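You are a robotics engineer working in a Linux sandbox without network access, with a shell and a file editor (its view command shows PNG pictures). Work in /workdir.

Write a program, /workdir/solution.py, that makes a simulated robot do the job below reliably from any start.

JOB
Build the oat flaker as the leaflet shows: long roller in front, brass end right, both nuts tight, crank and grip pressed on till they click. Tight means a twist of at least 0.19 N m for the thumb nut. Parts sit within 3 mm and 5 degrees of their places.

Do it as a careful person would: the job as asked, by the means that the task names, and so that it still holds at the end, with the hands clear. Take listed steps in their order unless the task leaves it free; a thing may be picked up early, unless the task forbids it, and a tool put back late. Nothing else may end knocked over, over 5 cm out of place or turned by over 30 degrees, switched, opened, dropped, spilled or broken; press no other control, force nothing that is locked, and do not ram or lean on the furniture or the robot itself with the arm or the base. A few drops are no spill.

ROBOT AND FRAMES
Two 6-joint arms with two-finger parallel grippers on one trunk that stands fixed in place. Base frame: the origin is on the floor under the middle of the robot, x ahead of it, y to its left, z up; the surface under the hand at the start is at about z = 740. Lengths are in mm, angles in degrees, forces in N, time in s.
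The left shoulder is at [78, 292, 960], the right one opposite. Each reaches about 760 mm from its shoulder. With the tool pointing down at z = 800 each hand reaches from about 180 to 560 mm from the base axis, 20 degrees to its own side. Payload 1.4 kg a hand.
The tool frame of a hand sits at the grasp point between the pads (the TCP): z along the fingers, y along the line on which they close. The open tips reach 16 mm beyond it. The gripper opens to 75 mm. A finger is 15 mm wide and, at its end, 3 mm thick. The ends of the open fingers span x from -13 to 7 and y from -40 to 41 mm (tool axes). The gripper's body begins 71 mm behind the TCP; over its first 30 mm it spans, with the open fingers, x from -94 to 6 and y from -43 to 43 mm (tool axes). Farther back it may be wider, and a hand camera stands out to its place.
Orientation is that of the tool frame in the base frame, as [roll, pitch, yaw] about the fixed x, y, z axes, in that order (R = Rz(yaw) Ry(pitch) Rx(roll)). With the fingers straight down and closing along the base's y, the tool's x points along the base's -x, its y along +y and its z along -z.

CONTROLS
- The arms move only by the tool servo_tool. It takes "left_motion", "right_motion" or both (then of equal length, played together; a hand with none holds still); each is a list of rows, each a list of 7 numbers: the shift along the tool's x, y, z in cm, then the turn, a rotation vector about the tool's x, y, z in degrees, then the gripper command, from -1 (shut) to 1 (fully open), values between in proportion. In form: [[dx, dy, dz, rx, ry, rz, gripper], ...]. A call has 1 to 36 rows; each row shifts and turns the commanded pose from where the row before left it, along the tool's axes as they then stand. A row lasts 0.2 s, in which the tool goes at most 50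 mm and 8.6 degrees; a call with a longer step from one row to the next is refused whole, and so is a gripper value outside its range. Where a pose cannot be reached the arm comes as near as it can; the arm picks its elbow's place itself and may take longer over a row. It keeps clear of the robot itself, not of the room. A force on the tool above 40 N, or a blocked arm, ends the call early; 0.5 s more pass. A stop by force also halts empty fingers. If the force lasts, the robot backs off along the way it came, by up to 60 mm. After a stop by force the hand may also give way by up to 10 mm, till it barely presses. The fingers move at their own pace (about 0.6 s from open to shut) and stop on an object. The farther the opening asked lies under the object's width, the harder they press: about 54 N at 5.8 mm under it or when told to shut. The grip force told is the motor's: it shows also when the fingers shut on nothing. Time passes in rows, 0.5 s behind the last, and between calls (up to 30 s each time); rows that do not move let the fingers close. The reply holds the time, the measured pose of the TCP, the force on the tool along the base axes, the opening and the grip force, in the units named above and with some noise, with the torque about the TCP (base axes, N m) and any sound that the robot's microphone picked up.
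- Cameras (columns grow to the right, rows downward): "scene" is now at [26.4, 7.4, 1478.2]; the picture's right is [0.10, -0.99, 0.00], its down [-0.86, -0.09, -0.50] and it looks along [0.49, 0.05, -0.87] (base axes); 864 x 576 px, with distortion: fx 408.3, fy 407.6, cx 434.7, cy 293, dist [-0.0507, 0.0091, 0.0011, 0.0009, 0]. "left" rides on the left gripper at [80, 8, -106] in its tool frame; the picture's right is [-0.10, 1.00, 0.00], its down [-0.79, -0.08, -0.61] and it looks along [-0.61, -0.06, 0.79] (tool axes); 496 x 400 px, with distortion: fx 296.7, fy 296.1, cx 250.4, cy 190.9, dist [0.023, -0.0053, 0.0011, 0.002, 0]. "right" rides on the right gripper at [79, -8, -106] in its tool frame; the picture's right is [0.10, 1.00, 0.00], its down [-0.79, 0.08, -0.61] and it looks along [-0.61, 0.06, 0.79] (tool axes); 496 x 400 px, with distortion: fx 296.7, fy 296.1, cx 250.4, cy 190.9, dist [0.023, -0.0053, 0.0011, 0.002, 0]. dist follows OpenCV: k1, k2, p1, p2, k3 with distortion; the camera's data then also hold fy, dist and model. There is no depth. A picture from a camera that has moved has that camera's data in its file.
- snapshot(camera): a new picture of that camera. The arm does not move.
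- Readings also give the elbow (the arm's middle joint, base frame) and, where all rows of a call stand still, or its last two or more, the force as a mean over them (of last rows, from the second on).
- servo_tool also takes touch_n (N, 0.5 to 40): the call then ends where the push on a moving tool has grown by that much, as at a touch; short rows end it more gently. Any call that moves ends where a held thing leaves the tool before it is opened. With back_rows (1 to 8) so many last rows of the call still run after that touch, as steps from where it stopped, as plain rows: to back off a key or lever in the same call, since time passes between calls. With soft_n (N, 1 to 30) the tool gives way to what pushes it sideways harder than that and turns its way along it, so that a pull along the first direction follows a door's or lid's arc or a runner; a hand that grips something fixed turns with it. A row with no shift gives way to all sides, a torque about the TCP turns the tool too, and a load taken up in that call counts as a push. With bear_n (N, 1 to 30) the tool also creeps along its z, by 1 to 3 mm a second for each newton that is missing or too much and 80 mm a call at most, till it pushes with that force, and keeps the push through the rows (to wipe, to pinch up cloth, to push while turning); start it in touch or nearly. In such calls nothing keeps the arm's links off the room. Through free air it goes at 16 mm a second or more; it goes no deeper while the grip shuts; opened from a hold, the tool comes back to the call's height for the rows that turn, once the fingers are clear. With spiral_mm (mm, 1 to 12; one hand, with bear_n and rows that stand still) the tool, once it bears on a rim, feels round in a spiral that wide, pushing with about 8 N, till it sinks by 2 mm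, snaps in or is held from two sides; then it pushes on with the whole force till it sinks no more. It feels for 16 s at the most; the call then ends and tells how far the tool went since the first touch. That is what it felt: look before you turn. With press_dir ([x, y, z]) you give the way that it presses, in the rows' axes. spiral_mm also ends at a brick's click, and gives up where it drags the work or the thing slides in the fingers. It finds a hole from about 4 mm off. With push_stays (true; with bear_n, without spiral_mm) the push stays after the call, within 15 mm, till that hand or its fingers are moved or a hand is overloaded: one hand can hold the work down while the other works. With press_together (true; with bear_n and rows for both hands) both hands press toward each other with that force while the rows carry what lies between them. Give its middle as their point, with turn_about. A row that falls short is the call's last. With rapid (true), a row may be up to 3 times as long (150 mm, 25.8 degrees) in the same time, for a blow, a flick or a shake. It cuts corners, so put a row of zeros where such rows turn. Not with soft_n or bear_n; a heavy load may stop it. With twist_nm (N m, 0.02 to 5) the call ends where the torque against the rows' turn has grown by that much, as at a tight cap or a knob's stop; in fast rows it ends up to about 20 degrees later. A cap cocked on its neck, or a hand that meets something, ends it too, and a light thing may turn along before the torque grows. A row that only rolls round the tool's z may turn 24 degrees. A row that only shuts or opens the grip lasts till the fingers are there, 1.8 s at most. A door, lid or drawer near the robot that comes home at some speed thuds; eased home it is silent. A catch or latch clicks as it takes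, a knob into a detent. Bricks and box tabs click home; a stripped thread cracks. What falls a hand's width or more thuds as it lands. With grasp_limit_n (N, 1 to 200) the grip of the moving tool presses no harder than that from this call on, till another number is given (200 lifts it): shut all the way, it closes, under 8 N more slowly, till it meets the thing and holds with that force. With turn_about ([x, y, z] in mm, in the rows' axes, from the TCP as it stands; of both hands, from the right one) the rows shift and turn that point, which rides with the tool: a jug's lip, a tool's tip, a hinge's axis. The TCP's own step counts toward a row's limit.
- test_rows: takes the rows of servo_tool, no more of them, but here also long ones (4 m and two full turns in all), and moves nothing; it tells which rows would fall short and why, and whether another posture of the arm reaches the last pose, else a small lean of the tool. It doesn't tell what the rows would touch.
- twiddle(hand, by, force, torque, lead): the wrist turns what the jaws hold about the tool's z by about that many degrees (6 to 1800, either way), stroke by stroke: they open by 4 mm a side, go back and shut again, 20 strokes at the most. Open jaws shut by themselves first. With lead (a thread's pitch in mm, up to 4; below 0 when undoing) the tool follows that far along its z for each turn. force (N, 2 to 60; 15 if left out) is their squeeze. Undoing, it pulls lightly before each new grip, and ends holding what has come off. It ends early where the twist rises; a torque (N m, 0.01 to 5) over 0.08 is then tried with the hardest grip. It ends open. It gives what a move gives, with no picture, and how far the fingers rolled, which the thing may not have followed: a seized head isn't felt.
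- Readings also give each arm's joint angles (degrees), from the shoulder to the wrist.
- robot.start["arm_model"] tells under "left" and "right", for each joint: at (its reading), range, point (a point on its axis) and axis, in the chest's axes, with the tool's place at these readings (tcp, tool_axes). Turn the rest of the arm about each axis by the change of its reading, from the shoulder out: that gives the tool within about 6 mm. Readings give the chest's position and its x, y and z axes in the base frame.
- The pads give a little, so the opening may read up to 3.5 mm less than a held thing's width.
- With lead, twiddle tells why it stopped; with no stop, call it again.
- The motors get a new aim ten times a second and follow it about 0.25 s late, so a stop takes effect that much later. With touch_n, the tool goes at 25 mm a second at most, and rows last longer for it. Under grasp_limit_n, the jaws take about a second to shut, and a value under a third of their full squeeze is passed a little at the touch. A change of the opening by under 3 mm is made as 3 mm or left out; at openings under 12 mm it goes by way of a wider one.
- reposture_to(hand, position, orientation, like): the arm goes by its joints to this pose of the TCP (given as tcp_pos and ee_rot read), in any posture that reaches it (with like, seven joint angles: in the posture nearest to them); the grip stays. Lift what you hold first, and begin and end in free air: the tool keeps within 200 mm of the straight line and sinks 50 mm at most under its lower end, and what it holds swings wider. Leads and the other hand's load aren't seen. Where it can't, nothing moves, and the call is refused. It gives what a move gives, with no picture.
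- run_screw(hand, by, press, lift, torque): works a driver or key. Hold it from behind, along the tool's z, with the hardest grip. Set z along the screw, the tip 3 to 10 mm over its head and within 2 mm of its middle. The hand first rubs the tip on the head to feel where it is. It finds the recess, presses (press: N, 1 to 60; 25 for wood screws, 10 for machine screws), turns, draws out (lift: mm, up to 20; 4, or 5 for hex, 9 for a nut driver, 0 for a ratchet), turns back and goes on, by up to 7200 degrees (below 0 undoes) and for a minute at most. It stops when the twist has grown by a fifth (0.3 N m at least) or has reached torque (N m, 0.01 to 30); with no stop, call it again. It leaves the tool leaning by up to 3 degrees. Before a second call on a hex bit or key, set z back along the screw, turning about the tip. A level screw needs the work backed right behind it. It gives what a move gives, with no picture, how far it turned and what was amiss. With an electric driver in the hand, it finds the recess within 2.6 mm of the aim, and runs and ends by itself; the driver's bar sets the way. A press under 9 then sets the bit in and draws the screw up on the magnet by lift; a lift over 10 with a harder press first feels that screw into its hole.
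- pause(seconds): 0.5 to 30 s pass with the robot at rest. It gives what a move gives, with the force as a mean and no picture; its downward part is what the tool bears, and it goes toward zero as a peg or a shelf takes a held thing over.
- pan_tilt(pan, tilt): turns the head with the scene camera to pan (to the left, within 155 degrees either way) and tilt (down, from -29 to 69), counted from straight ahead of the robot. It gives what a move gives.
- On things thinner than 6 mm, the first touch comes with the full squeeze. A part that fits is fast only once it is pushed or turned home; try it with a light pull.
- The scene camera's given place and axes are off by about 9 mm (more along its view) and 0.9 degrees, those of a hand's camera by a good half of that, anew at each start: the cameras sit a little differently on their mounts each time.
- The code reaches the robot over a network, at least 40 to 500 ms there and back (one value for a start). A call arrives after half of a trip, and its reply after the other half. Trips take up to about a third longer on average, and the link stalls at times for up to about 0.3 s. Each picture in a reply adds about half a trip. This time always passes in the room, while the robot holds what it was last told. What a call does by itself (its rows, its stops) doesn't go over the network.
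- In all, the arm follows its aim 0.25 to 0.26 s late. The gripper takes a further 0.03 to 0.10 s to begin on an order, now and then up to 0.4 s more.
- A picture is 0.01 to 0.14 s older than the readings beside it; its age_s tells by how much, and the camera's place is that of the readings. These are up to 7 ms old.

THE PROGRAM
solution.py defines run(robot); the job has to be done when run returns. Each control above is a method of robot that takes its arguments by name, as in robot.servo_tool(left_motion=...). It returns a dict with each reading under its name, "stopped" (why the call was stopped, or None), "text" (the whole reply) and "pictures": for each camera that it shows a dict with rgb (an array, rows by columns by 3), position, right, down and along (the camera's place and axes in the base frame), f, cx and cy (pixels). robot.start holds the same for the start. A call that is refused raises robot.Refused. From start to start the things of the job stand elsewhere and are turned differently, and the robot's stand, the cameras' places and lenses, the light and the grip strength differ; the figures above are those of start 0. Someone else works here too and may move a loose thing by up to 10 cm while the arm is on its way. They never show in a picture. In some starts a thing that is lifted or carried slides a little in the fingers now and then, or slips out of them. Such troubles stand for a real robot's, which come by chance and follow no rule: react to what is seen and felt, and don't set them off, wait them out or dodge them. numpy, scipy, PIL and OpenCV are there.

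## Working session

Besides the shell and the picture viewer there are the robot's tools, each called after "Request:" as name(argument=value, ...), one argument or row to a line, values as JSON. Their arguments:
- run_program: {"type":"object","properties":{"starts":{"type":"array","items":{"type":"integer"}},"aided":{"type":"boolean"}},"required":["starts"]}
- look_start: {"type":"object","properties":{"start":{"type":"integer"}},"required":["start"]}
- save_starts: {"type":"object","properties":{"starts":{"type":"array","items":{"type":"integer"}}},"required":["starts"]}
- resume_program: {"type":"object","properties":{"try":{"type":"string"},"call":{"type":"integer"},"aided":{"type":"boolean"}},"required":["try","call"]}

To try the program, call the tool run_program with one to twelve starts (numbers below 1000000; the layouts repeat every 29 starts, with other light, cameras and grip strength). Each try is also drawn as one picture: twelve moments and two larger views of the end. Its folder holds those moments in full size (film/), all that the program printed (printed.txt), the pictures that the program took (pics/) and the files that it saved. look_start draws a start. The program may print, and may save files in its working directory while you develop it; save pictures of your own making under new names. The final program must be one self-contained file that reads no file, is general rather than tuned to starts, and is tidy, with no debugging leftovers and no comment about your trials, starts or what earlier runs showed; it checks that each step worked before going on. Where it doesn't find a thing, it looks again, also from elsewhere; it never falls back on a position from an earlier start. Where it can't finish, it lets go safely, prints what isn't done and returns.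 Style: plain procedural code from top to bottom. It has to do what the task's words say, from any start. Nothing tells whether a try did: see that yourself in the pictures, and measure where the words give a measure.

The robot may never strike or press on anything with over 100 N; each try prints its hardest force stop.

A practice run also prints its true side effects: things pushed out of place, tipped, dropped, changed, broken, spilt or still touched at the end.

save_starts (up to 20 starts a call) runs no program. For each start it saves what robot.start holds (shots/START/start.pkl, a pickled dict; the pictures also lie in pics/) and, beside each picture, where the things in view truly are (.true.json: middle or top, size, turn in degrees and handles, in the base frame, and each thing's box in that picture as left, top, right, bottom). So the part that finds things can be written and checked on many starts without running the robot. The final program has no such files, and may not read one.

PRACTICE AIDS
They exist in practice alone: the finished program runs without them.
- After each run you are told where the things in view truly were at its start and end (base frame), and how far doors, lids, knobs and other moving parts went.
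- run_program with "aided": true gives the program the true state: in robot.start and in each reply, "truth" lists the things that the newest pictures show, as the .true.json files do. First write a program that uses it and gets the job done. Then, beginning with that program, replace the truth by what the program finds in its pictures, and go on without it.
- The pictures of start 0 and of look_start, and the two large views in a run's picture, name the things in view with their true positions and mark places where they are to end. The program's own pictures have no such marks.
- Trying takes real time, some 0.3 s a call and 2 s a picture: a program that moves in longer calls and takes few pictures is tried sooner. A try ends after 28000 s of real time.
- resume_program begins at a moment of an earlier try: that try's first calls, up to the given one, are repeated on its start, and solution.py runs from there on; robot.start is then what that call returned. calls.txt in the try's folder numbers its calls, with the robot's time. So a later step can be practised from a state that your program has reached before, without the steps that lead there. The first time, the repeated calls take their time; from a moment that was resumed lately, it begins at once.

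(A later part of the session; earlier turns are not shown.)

```bash
cd /workdir; export OMP_NUM_THREADS=1 OPENBLAS_NUM_THREADS=1; for s in 34 46 47 57 60 42 33 45 37 32; do n=$(grep -n "STEP 18" runs/022_start$s/log.txt | head -1 | cut -d: -f1); echo "== $s"; tail -n +$n runs/022_start$s/log.txt | grep -E "fetch  ->|line_up <box> ->|lead|slide_on  ->" | head -9 | sed 's/  */ /g' | cut -c1-130; done; cat /tmp/b.py
```

```text
== 34
 972 2351 fetch -> (box,[left g1903 open20 cost2.2 way[ 4. 39. 23.]]) 
 979 2376 lead <box> 49..42 -> off [ 0.6 -40.9 0.5] rot [-0.1 0. 0.1] F [-1. -0. -0.] 
 980 2379 lead <box> 38..17 -> off [ -0.1 -17.5 0.4] rot [-0.1 0.4 -0. ] F [ 0. 0. -1.] 
 981 2382 lead <box> 16..2 -> off [ 0.5 -2.2 2.8] rot [0.1 0.4 0. ] F [-1. -1. -0.] 
 982 2384 lead <box> 1..-2 -> off [1.2 1.9 1.9] rot [ 0.1 0.2 -0.1] F [-0. 1. -0.] 
 983 2385 slide_on -> True off [1.3 1.8 2. ] rot [ 0.1 0.2 -0.1] F [ 0. 1. -1.] 
== 46
 993 2364 fetch -> (box,[right g1682 open20 cost0.4 way[ 0. 0. 45.]]) 
1000 2383 lead <box> 49..42 -> off [ -0.7 -42.7 1. ] rot [-0. 0.2 0.1] F [-1. -2. -1.] 
1001 2386 lead <box> 40..19 -> off [ 0.8 -20.2 0.6] rot [-0.3 -0.1 0. ] F [-1. -2. -0.] 
1002 2389 lead <box> 18..2 -> off [-1.5 -1.9 3.4] rot [0.1 0.4 0. ] F [-2. -3. -0.] 
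1003 2391 lead <box> 1..-2 -> off [-0.6 0.8 2.2] rot [-0.2 0.2 -0.1] F [-1. -1. -0.] 
1004 2392 slide_on -> True off [-1. 0.1 2.7] rot [-0.1 0.2 -0.1] F [-1. -1. -1.] 
== 47
1019 2413 fetch -> (box,[left g1803 open20 cost0.3 way[ 0. 0. 45.]]) 
1028 2439 lead <box> 51..42 -> off [ 1.6 -40.7 0.7] rot [ 0.1 -0.2 -0.2] F [-0. 1. -0.] 
1029 2442 lead <box> 38..17 -> off [ 0.8 -15.5 0.2] rot [ 0.1 -0.2 0. ] F [ 0. -0. 0.] 
1030 2445 lead <box> 14..2 -> off [ 0. -2.4 0.2] rot [-0. -0.1 -0.1] F [-2. 1. -1.] 
1031 2447 lead <box> 1..-2 -> off [1.3 2.5 0.4] rot [ 0. -0.3 -0.1] F [-1. 0. -0.] 
1032 2448 slide_on -> True off [1.1 2.5 0.5] rot [ 0. -0.2 -0.2] F [-1. 1. -1.] 
== 57
 977 2359 fetch -> (box,[right g1792 open20 cost0.3 way[ -1. -22. 39.]]) (4s)
 989 2388 lead <box> 49..42 -> off [ -1.9 -40.3 2.2] rot [ 0. 0.3 -0.1] F [ 1. 3. -0.] 
 990 2391 lead <box> 38..16 -> off [ -1.9 -16.3 2.4] rot [-0. 0.4 0. ] F [-1. 1. -0.] 
 991 2394 lead <box> 15..2 -> off [-0.7 -2.2 2.8] rot [ 0.1 0.4 -0.3] F [-2. -1. 1.] 
 992 2396 lead <box> 1..-2 -> off [-0.3 2.2 2.5] rot [0. 0.2 0. ] F [-2. -3. -0.] 
 993 2397 slide_on -> True off [-0.9 1.9 3.7] rot [0. 0.2 0.1] F [-0. 0. 0.] 
== 60
 895 2417 fetch -> (box,[right g1792 open20 cost0.4 way[ -2. -22. 39.]]) (4s)
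 906 2451 lead <box> 50..42 -> off [ -0.5 -41.8 -0.1] rot [0.1 0. 0.2] F [ 0. 0. -1.] 
 907 2454 lead <box> 39..18 -> off [ -0.1 -19.2 -0.9] rot [-0.2 0. 0.2] F [-1. -2. -0.] 
 908 2458 lead <box> 17..2 -> off [-0.9 -2.2 2. ] rot [0.5 0.3 0.2] F [ 0. 1. -0.] 
 909 2460 lead <box> 1..-2 -> off [-0. 1.1 0.5] rot [0.2 0.1 0.2] F [ 0. -1. 0.] 
 910 2461 slide_on -> True off [0.2 1.6 0.7] rot [0.2 0.2 0.2] F [ 0. -0. -1.] 
== 42
1031 2389 fetch -> (box,[right g1792 open20 cost0.3 way[ -1. -22. 39.]]) 
1041 2412 lead <box> 49..42 -> off [ -1.9 -45.4 0.5] rot [-0.4 0.1 0.6] F [0. 0. 1.] 
1042 2417 lead <box> 44*20 3.5 1.8 0 2 -> off [ -2.7 -19.4 10.7] rot [ 4.7 0.6 -1.8] F [2. 2. 0.] 
1043 2418 slide_on -> False off [ -2.5 -20.5 10.7] rot [ 4.6 0.4 -1.7] F [-1. -1. -1.] 
1047 2427 lead <box> 52..42 -> off [ -0.5 -45.4 1. ] rot [-0.4 0.2 0.4] F [-1. -2. 0.] 
1048 2432 lead <box> 44*20 3.5 1.8 0 2 -> off [ -1.9 -17. 10.6] rot [ 5.1 0.6 -1.8] F [ 2. 4. -1.] 
1049 2433 slide_on -> False off [ -1.6 -18.4 10.1] rot [ 5. 0.4 -1.7] F [ 0. -1. -1.] 
1053 2442 lead <box> 50..42 -> off [ -0.8 -45.9 -0.1] rot [-0.8 0.1 0.4] F [-2. -1. -1.] 
1054 2446 lead <box> 45*20 3.5 1.8 0 2 -> off [ -2. -17.8 9.4] rot [ 5. 0.5 -1.9] F [ 1. 1. -1.] 
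== 33
1465 3899 fetch -> (box,[right g1792 open20 cost0.4 way[ -1. -22. 39.]]) 
1478 3936 lead <box> 59..42 -> off [ 1.4 -59.5 -1.8] rot [-3.1 -0.3 0.8] F [-7. 1. 2.] 
1479 3940 lead <box> 59*16 3.5 1.8 1.2 1 -> off [ 0.4 -56.6 0.5] rot [-0. 0.2 -0.7] F [-6. 2. -1.] 
1480 3943 lead <box> 55..42 -> off [ 1. -59.5 -2.6] rot [-3.1 -0.4 0.4] F [-10. 0. 2.] 
1481 3947 lead <box> 59*16 3.5 1.8 1.2 1 -> off [ 0.7 -56.7 0.1] rot [ 0.2 0.2 -0.5] F [-7. 0. 1.] 
1482 3950 lead <box> 55..42 -> off [ 1.6 -59.3 -2.6] rot [-3. -0.4 0.4] F [-11. -1. 2.] 
1483 3955 lead <box> 58*16 3.5 1.8 1.2 1 -> off [ 1.2 -56.2 -0.4] rot [ 0.7 0.2 -0.5] F [-8. 2. -0.] 
1484 3958 lead <box> 55..42 -> off [ 1.4 -59.4 -2.8] rot [-3.3 -0.5 0.5] F [-8. 2. 2.] 
1485 3962 lead <box> 58*16 3.5 1.8 1.2 1 -> off [ 1.1 -56.3 -0.3] rot [ 0.3 -0.1 -0.8] F [-10. 1. 1.] 
== 45
 912 2133 fetch -> (box,[right g1682 open20 cost0.4 way[ 0. 0. 45.]]) 
 924 2161 lead <box> 49..42 -> off [ -0.1 -44.9 1.1] rot [-0.1 0.3 -0.1] F [-0. -0. -0.] 
 925 2166 lead <box> 44*20 3.5 1.8 0 2 -> off [ -4.5 -42.2 1.9] rot [ 0.8 1.3 -0.6] F [-2. 1. -1.] 
 926 2169 lead <box> 40..18 -> off [ -0.8 -45.5 1.9] rot [-3.8 -0.2 -0.7] F [-5. 3. 2.] 
 927 2174 lead <box> 44*20 3.5 1.8 0 2 -> off [ -6.6 -19.8 5.4] rot [ 4.7 1.5 -0.2] F [-1. -1. -0.] 
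 928 2175 slide_on -> False off [ -7.2 -20.2 5.4] rot [ 4.7 1.6 -0.2] F [-0. -1. 0.] 
 934 2187 lead <box> 52..42 -> off [ -0.1 -45.2 0.7] rot [-0.3 -0.1 -0. ] F [-2. -2. 0.] 
 935 2191 lead <box> 44*20 3.5 1.8 0 2 -> off [ -2.8 -42.2 1.5] rot [ 0.8 0.9 -0.5] F [-9. -8. -1.] 
 936 2194 lead <box> 40..18 -> off [ 0.3 -45.7 1.4] rot [-3.7 -0.4 -0.5] F [-5. 2. 2.] 
== 37
1570 3628 fetch -> (box,[right g1792 open20 cost0.3 way[ -1. -23. 39.]]) (4s)
1577 3652 lead <box> 49..42 -> off [ 0.2 -42. -0.5] rot [ 0.1 0.1 -0.1] F [-1. -2. -1.] 
1578 3655 lead <box> 39..18 -> off [ -0.6 -18.5 0.4] rot [0.1 0.4 0.1] F [-1. -1. -1.] 
1579 3658 lead <box> 17..2 -> off [-0.4 -2.8 -0.2] rot [0.1 0.1 0.2] F [-3. -5. 0.] 
1580 3660 lead <box> 2..-2 -> off [ 0.3 2.6 -0.1] rot [ 0.2 0.1 -0.2] F [-0. 0. -1.] 
1581 3661 slide_on -> True off [-0.1 2.7 0. ] rot [ 0.2 0.2 -0.1] F [ 1. 1. -1.] 
== 32
1791 3981 fetch -> (box,[right g1792 open20 cost0.3 way[ -0. -22. 39.]]) (4s)
1800 4004 lead <box> 51..42 -> off [ -1.1 -45.9 -0.4] rot [-0.5 0.1 0.3] F [-1. -1. 0.] 
1801 4009 lead <box> 45*20 3.5 1.8 0 2 -> off [ -0.9 -17.5 9.4] rot [ 4.7 0.5 -1.5] F [-2. -3. -1.] 
1802 4010 slide_on -> False off [ -0.7 -17.6 9.4] rot [ 4.7 0.4 -1.5] F [-1. -1. -1.] 
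1806 4020 lead <box> 49..42 -> off [ -0.2 -45.1 0.2] rot [-0.6 -0. 0.5] F [ 0. 1. -1.] 
1807 4024 lead <box> 44*20 3.5 1.8 0 2 -> off [ -1.8 -16. 9.7] rot [ 5.3 0.3 -1.6] F [ 3. 3. -1.] 
1808 4026 slide_on -> False off [ -1.2 -16.4 9.3] rot [ 5.3 0.3 -1.7] F [-1. -1. -1.] 
1812 4034 lead <box> 51..42 -> off [ -1.4 -45.2 -0.1] rot [-0.2 0.2 0.3] F [-4. -4. -0.] 
1813 4039 lead <box> 44*20 3.5 1.8 0 2 -> off [ -1.6 -16.1 9.5] rot [ 5. 0.5 -1.7] F [ 0. 1. -0.] 
__name__='x'; exec(open('/workdir/dev/ov.py').read())
MARK=dict(base=model([box(29.5, (51, 60.4), (18.7, 30.1), "wood")]),long=model([rod(0, (0, 0), 3.9, (72, 98), "brass")]))
def ev(v,name,T,covers):
    index,uv,normal,length=seen_edges(v,MARK[name],T,covers+[(PARTS[name],T)])
    if not len(index): return 0,0
    place,strength=edge_peaks(v,uv,normal,3)
    m=(strength*np.exp(-.5*(place/1.2)**2)).max(1)
    return length.sum(),m@length/length.sum()
for run in sorted(os.listdir('/workdir/runs')):
    if not run.startswith(tuple(sys.argv[2:])): continue
    name=sys.argv[1]; out=[]
    for r in records('/workdir/runs/%s/looks.pkl'%run):
        if name not in r['things'] or r['things'][name][2] is not None: continue
        T=r['things'][name][1]; h=r['rides']
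        if name=='long' and (h=='scene' and out or h!='scene' and T[2,3]>420): continue
        if name=='base' and len(out)>=5: break
        v=picture_of(run,r)
        cov=[(s,inv(r['mount'])@U) for s,U in own_shades(h,r['width'][h])] if h!='scene' else []
        cov+=[(PARTS[k],U) for n,(k,U,p) in r['things'].items() if n!=name]
        a,b=ev(v,name,T,cov),ev(v,name,T@turn(2,180),cov)
        if a[0]+b[0]>10: out.append('%s%d:%.2f/%d %.2f/%d'%(h[0],r['call'],a[1],a[0],b[1],b[0]))
    print(run[4:],' | '.join(out if name=='base' else out[:1]+out[-4:]),flush=True)
```

```bash
cd /workdir; export OMP_NUM_THREADS=1 OPENBLAS_NUM_THREADS=1; python3 dev/mo.py 4 450 34:978 34:986 46:999 46:1007 47:1027 47:1035 57:988 57:996 60:913 45:922 33:1476 37:1584; cp /tmp/m.png /tmp/m1.png; for s in 34:972:997 46:993:1019 57:977:1008; do IFS=: read a b c <<< $s; awk -v b=$b -v c=$c '$1>=b && $1<=c' runs/022_start$a/log.txt | grep -E "track|find_among|let_go" | sed 's/  */ /g' | cut -c1-130; done
```

```text
 972 2351 track box True m0.78/q0.79/L1020/s5 m0.82/q0.83/L1467/s1 moved [ 1.2 -0.4 0.6 -0.2 -0.2 0.2]
 975 2366 track box True m0.81/q0.82/L1012/s3 m0.86/q0.87/L1455/s1 moved [ 0.1 -0.2 -0.2 -0.2 0. 0.1]
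 975 2366 track cheek 1 True m0.81/q0.81/L206/s1 m0.82/q0.82/L206/s0 moved [ 0.5 -0.6 0.2 -0. -0. 0. ]
 978 2373 track box True m0.81/q0.81/L1012/s0 m0.83/q0.83/L1464/s1 moved [-0. -0.1 -0. -0.1 -0. 0. ]
 978 2373 track cheek 1 True m0.62/q0.80/L228/s1 m0.63/q0.81/L228/s0 moved [-0.2 0.4 -0. 0. 0. -0.1]
 984 2387 let_go <box>
 987 2391 track box True m0.80/q0.80/L677/s1 m0.82/q0.82/L647/s1 moved [ 0.3 1.3 0.1 -0.2 0.2 0.1]
 989 2396 track box True m0.73/q0.74/L1497/s5 m0.73/q0.74/L1496/s4 moved [ 1.2 0.9 0.6 0.3 -0.2 0. ]
 995 2413 track base True m0.62/q0.68/L897/s4 m0.64/q0.69/L896/s3 moved [ 0.9 -0.5 0.9 0.1 -0. -0. ]
 995 2413 find_among box base ([ 0. 1. 19.],[ 0. -2. 19.],[ 0. -5. 19.],[ 0. -11. 19.]) 1..0 -> True 
 993 2364 track box True m0.75/q0.75/L1961/s1 m0.75/q0.75/L1964/s0 moved [-0.2 -0.1 0.3 0.1 0.1 -0.1]
 996 2373 track box True m0.78/q0.78/L1968/s0 m0.78/q0.78/L1968/s0 moved [-0. -0. -0.1 0. 0. -0. ]
 996 2373 track base True m0.62/q0.72/L277/s1 m0.62/q0.71/L278/s1 moved [ 0.5 -0.3 -0.5 -0.1 -0. -0. ]
 999 2380 track box True m0.77/q0.78/L1966/s1 m0.78/q0.78/L1966/s0 moved [-0. 0.1 0.1 0.1 0. -0. ]
 999 2380 track base True m0.57/q0.64/L386/s5 m0.59/q0.68/L281/s4 moved [-0.1 -1.1 0.4 -0.1 0.1 -0.2]
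1005 2394 let_go <box>
1008 2398 track box True m0.73/q0.75/L1254/s6 m0.73/q0.75/L1254/s4 moved [-1.1 -1. 1.3 0. 0.2 0.1]
1011 2412 track box True m0.57/q0.67/L1576/s5 m0.57/q0.67/L1576/s2 moved [-0.7 1.7 0. 0.3 -0.1 -0.1]
1017 2429 track base True m0.48/q0.56/L968/s2 m0.48/q0.56/L962/s3 moved [-0.1 -0.6 0.1 -0. -0.1 0.3]
1017 2429 find_among box base ([ 0. 1. 19.],[ 0. -2. 19.],[ 0. -5. 19.],[ 0. -11. 19.]) 1..0 -> True 
 977 2359 track box True m0.68/q0.70/L1609/s7 m0.70/q0.70/L1609/s1 moved [-1.5 0. 0.3 0.1 -0.1 -0.1]
 979 2367 track box True m0.67/q0.67/L1610/s1 m0.68/q0.68/L1605/s0 moved [-0.2 0. -0.1 0. -0. -0.1]
 979 2367 track cheek 1 True m0.70/q0.70/L269/s2 m0.70/q0.71/L268/s2 moved [-0.2 -0.1 1.1 0. 0.1 -0. ]
 982 2374 track box True m0.69/q0.69/L1608/s0 m0.69/q0.69/L1605/s0 moved [-0. 0. 0. 0. 0. -0.1]
 982 2374 track cheek 1 True m0.68/q0.75/L219/s9 m0.74/q0.79/L218/s2 moved [-0.6 -1.4 0.4 0. 0. 0.1]
 984 2377 track box True m0.68/q0.68/L1608/s0 m0.68/q0.68/L1607/s0 moved [ 0. 0. -0. 0. -0. -0.1]
 984 2377 track cheek 1 True m0.70/q0.73/L274/s5 m0.74/q0.77/L220/s1 moved [-0.4 -0.8 0.1 -0. 0. 0.1]
 986 2381 track box True m0.68/q0.68/L1608/s0 m0.68/q0.68/L1607/s0 moved [ 0. 0. -0. 0. -0. -0.]
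 986 2381 track cheek 1 True m0.72/q0.72/L270/s2 m0.75/q0.75/L268/s1 moved [ 0.1 0.2 0.1 -0. 0. -0.1]
 988 2384 track box True m0.58/q0.66/L1608/s0 m0.58/q0.67/L1607/s0 moved [ 0. 0. -0. 0. -0. -0.]
 988 2384 track cheek 1 True m0.65/q0.74/L272/s2 m0.68/q0.76/L260/s1 moved [ 0.2 0.6 0. -0. 0. -0.2]
 994 2399 let_go <box>
 997 2403 track box True m0.68/q0.69/L927/s4 m0.68/q0.69/L926/s2 moved [-0.9 3.5 0.3 0. 0.3 0.1]
1000 2417 track box True m0.62/q0.66/L1532/s5 m0.62/q0.66/L1532/s3 moved [ 1.1 0.1 0.8 0.4 -0.2 0.3]
1006 2434 track base True m0.55/q0.62/L938/s2 m0.50/q0.56/L924/s1 moved [ 0.5 -0.5 0.1 -0. -0. -0.4]
1006 2434 find_among box base ([ 0. 1. 19.],[ 0. -2. 19.],[ 0. -5. 19.],[ 0. -11. 19.]) 1..0 -> True 
```

View /tmp/m1.png

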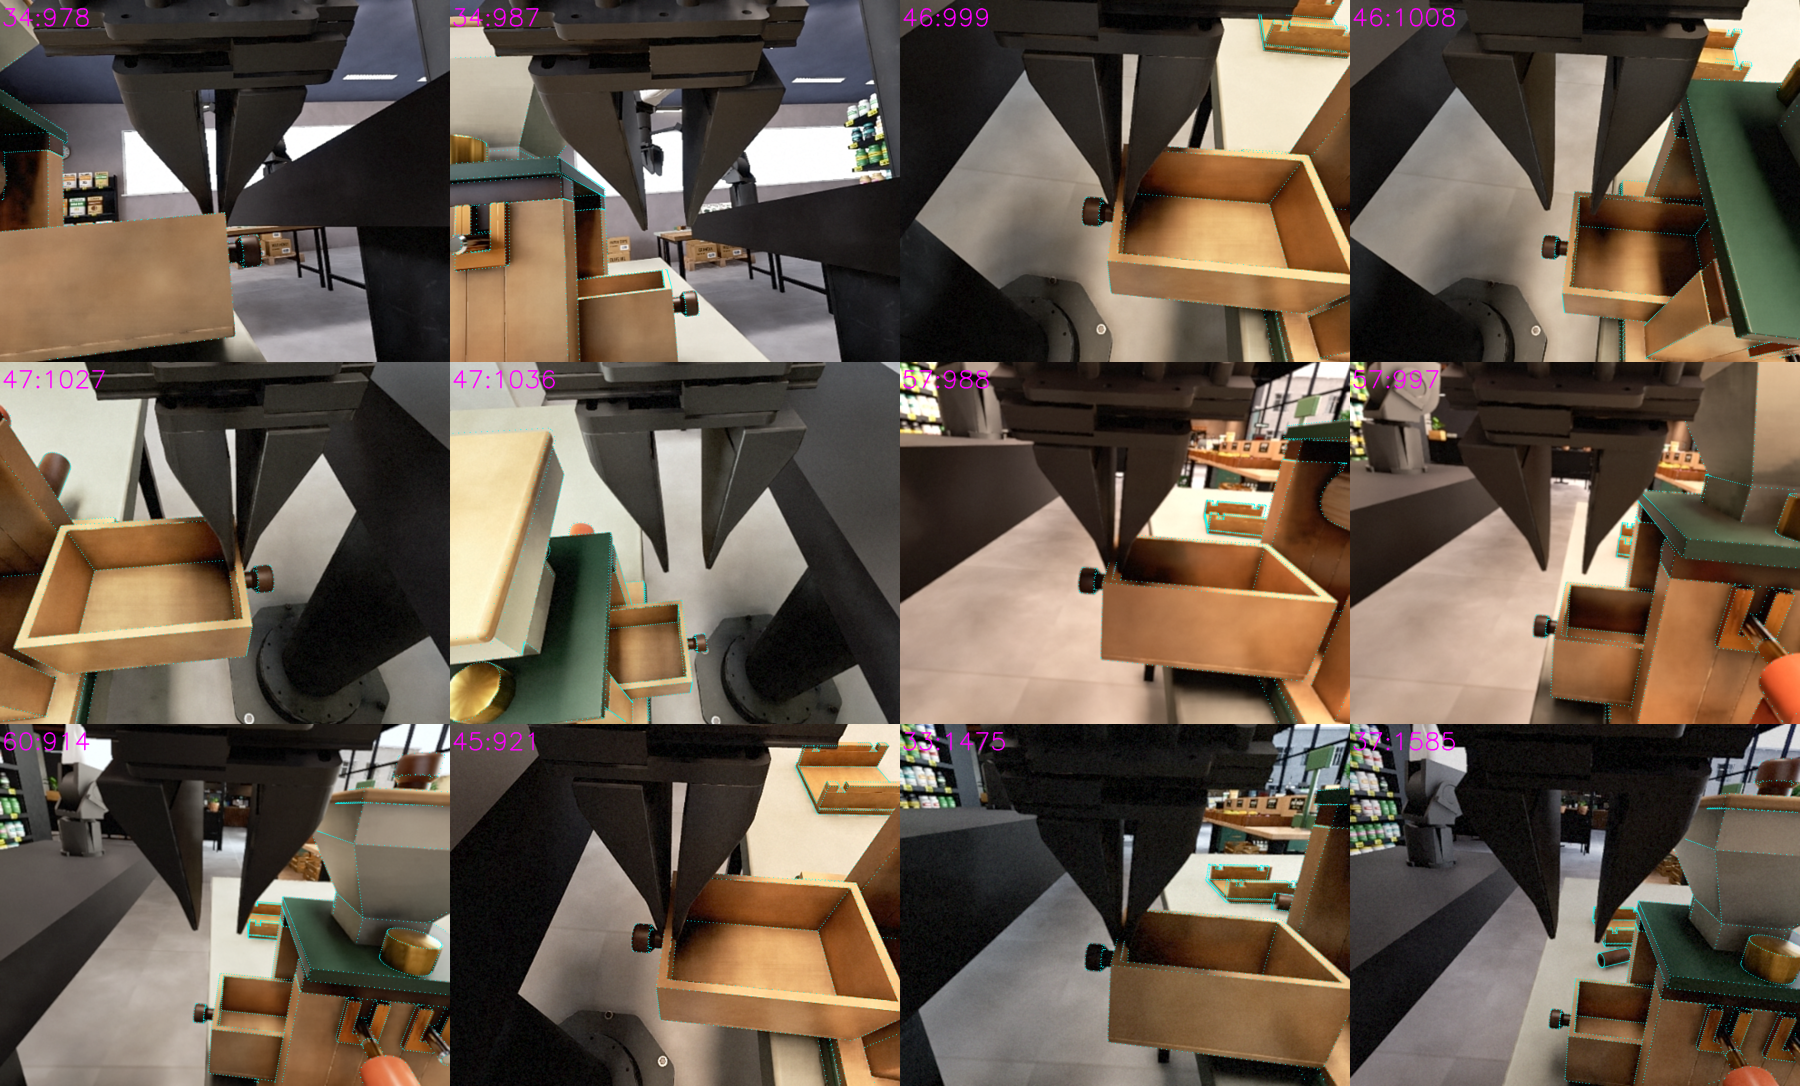

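```bash
cd /workdir; export OMP_NUM_THREADS=1 OPENBLAS_NUM_THREADS=1; head -60 runs/022_start56/log.txt | grep -v "confirm\|search" | cut -c1-150 | tail -32; python3 dev/mo.py 2 900 56:4 56:35 34:4 60:4; cp /tmp/m.png /tmp/m1.png; cat dev/top.py
```

```text
   2     4  travel left [ 220.  520. 1010.] 75 ->   
   3     7  travel right [ 220. -520. 1010.] 75 ->   
   5     7  look_at left [450. 177. 770.] 340 0
   6    33   travel left [332. 227. 933.] 75 ->   
   7    33  look_at  ->   
   7    33  tie_in  -> True  (4s)
   7    33  look_at left [450. 177. 770.] 320 30
   8    40   travel left [335. 163. 918.] 75 ->   
   9    40  look_at  ->   
   9    40  tie_in  -> True  
  10    45  travel left [ 220.  520. 1010.] None ->   
  10    45  look_at right [450. 176. 771.] 340 0
  11    50   travel right [351.  36. 886.] 75 ->   
  12    50  look_at  ->   
  12    50  tie_in  -> True  (4s)
  12    50  look_at right [450. 176. 771.] 320 -30
  13    56   travel right [309. 111. 875.] 75 ->   
  14    56  look_at  ->   
  14    56  tie_in  -> True  
  15    63  travel right [ 220. -520. 1010.] None ->   
  15    63  hunt 
  15    63 recover 
  15    63 refresh 
  16    63  hunt 
  16    63 ==== STEP 0 base
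  16    63 move_aside (bearing 1,deck,grip)
  16    63  common_grasp {..} {..} -> ([left g240 open41 cost0.2 way[-0. -0. 45.]],[left g240 open41 cost0.5 way[-0. -0. 45.]])  
  16    63  stopover bearing 1 {..} () False -> ([left g240 open41 cost0.2 way[-0. -0. 45.]],[left g240 open41 cost0.5 way[-0. -0. 45.]])  
  16    63  take bearing 1 [left g240 open41 cost0.2 way[-0. -0. 45.]] [ 0.  0. 25.]
  16    63   reach_for bearing 1 [left g240 open41 cost0.2 way[-0. -0. 45.]] [ 0. -5. 20.]
  17    72    travel left [307.  96. 805.] 41.2 ->   
  17    72    is_in_place left bearing 1
# top.py cols layout[:k] ... -> /tmp/m.png  top views (k = dry-run step state)
src=open('/workdir/dev/fake.py').read(); exec(src[:src.index("if __name__")])
def topview(title,sc=0.36,hands=False):
    im=np.full((int(640*sc),int(1250*sc),3),235,np.uint8)
    px=lambda P:np.c_[(660-P[:,1])*sc,(790-P[:,0])*sc].round().astype(np.int32)
    for s in (1,-1):
        for r in (490,610): cv2.circle(im,tuple(map(int,px(np.array([[60,300*s]]))[0])),int(r*sc),(200,200,255),1)
    col=dict(base=(60,150,60),cheek=(80,150,210),bearing=(0,0,200),keeper=(20,50,100),deck=(0,90,0),hopper=(160,160,110),lid=(100,170,230),box=(60,120,180),nut=(0,200,230),crank=(200,0,200),grip=(90,0,90),rack=(120,120,120),leaflet=(200,120,60),long=(60,60,60),short=(60,60,60))
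    for n,t in sorted(things.items(),key=lambda x:where(x[0])[2,3]):
        if t['found']:
            for so in PARTS[t['kind']]['solids']: cv2.polylines(im,[cv2.convexHull(px(apply(where(n),so['points'])))],True,col[t['kind']],1)
    if hands:
        for h in HANDS:
            for sh,T,_ in robot_shapes(h,where(h),arms[h]['width']): cv2.polylines(im,[cv2.convexHull(px(apply(T,sh['points'])))],True,(255,0,0),1)
    cv2.putText(im,title,(3,16),0,.55,(0,0,0),1); im[-1]=0; im[:,-1]=0; return im
if __name__=='__main__':
    ims=[]; cols=int(sys.argv[1]); sc=1.1/cols
    for a in sys.argv[2:]:
        v=list(map(int,a.split(':')))
        setup(v[0]) if len(v)==1 else back(*v)
        ims.append(topview(a,sc,len(v)>1))
    ims+=[ims[0]*0]*(-len(ims)%cols)
    cv2.imwrite('/tmp/m.png',np.vstack([np.hstack(ims[i:i+cols]) for i in range(0,len(ims),cols)]))
```

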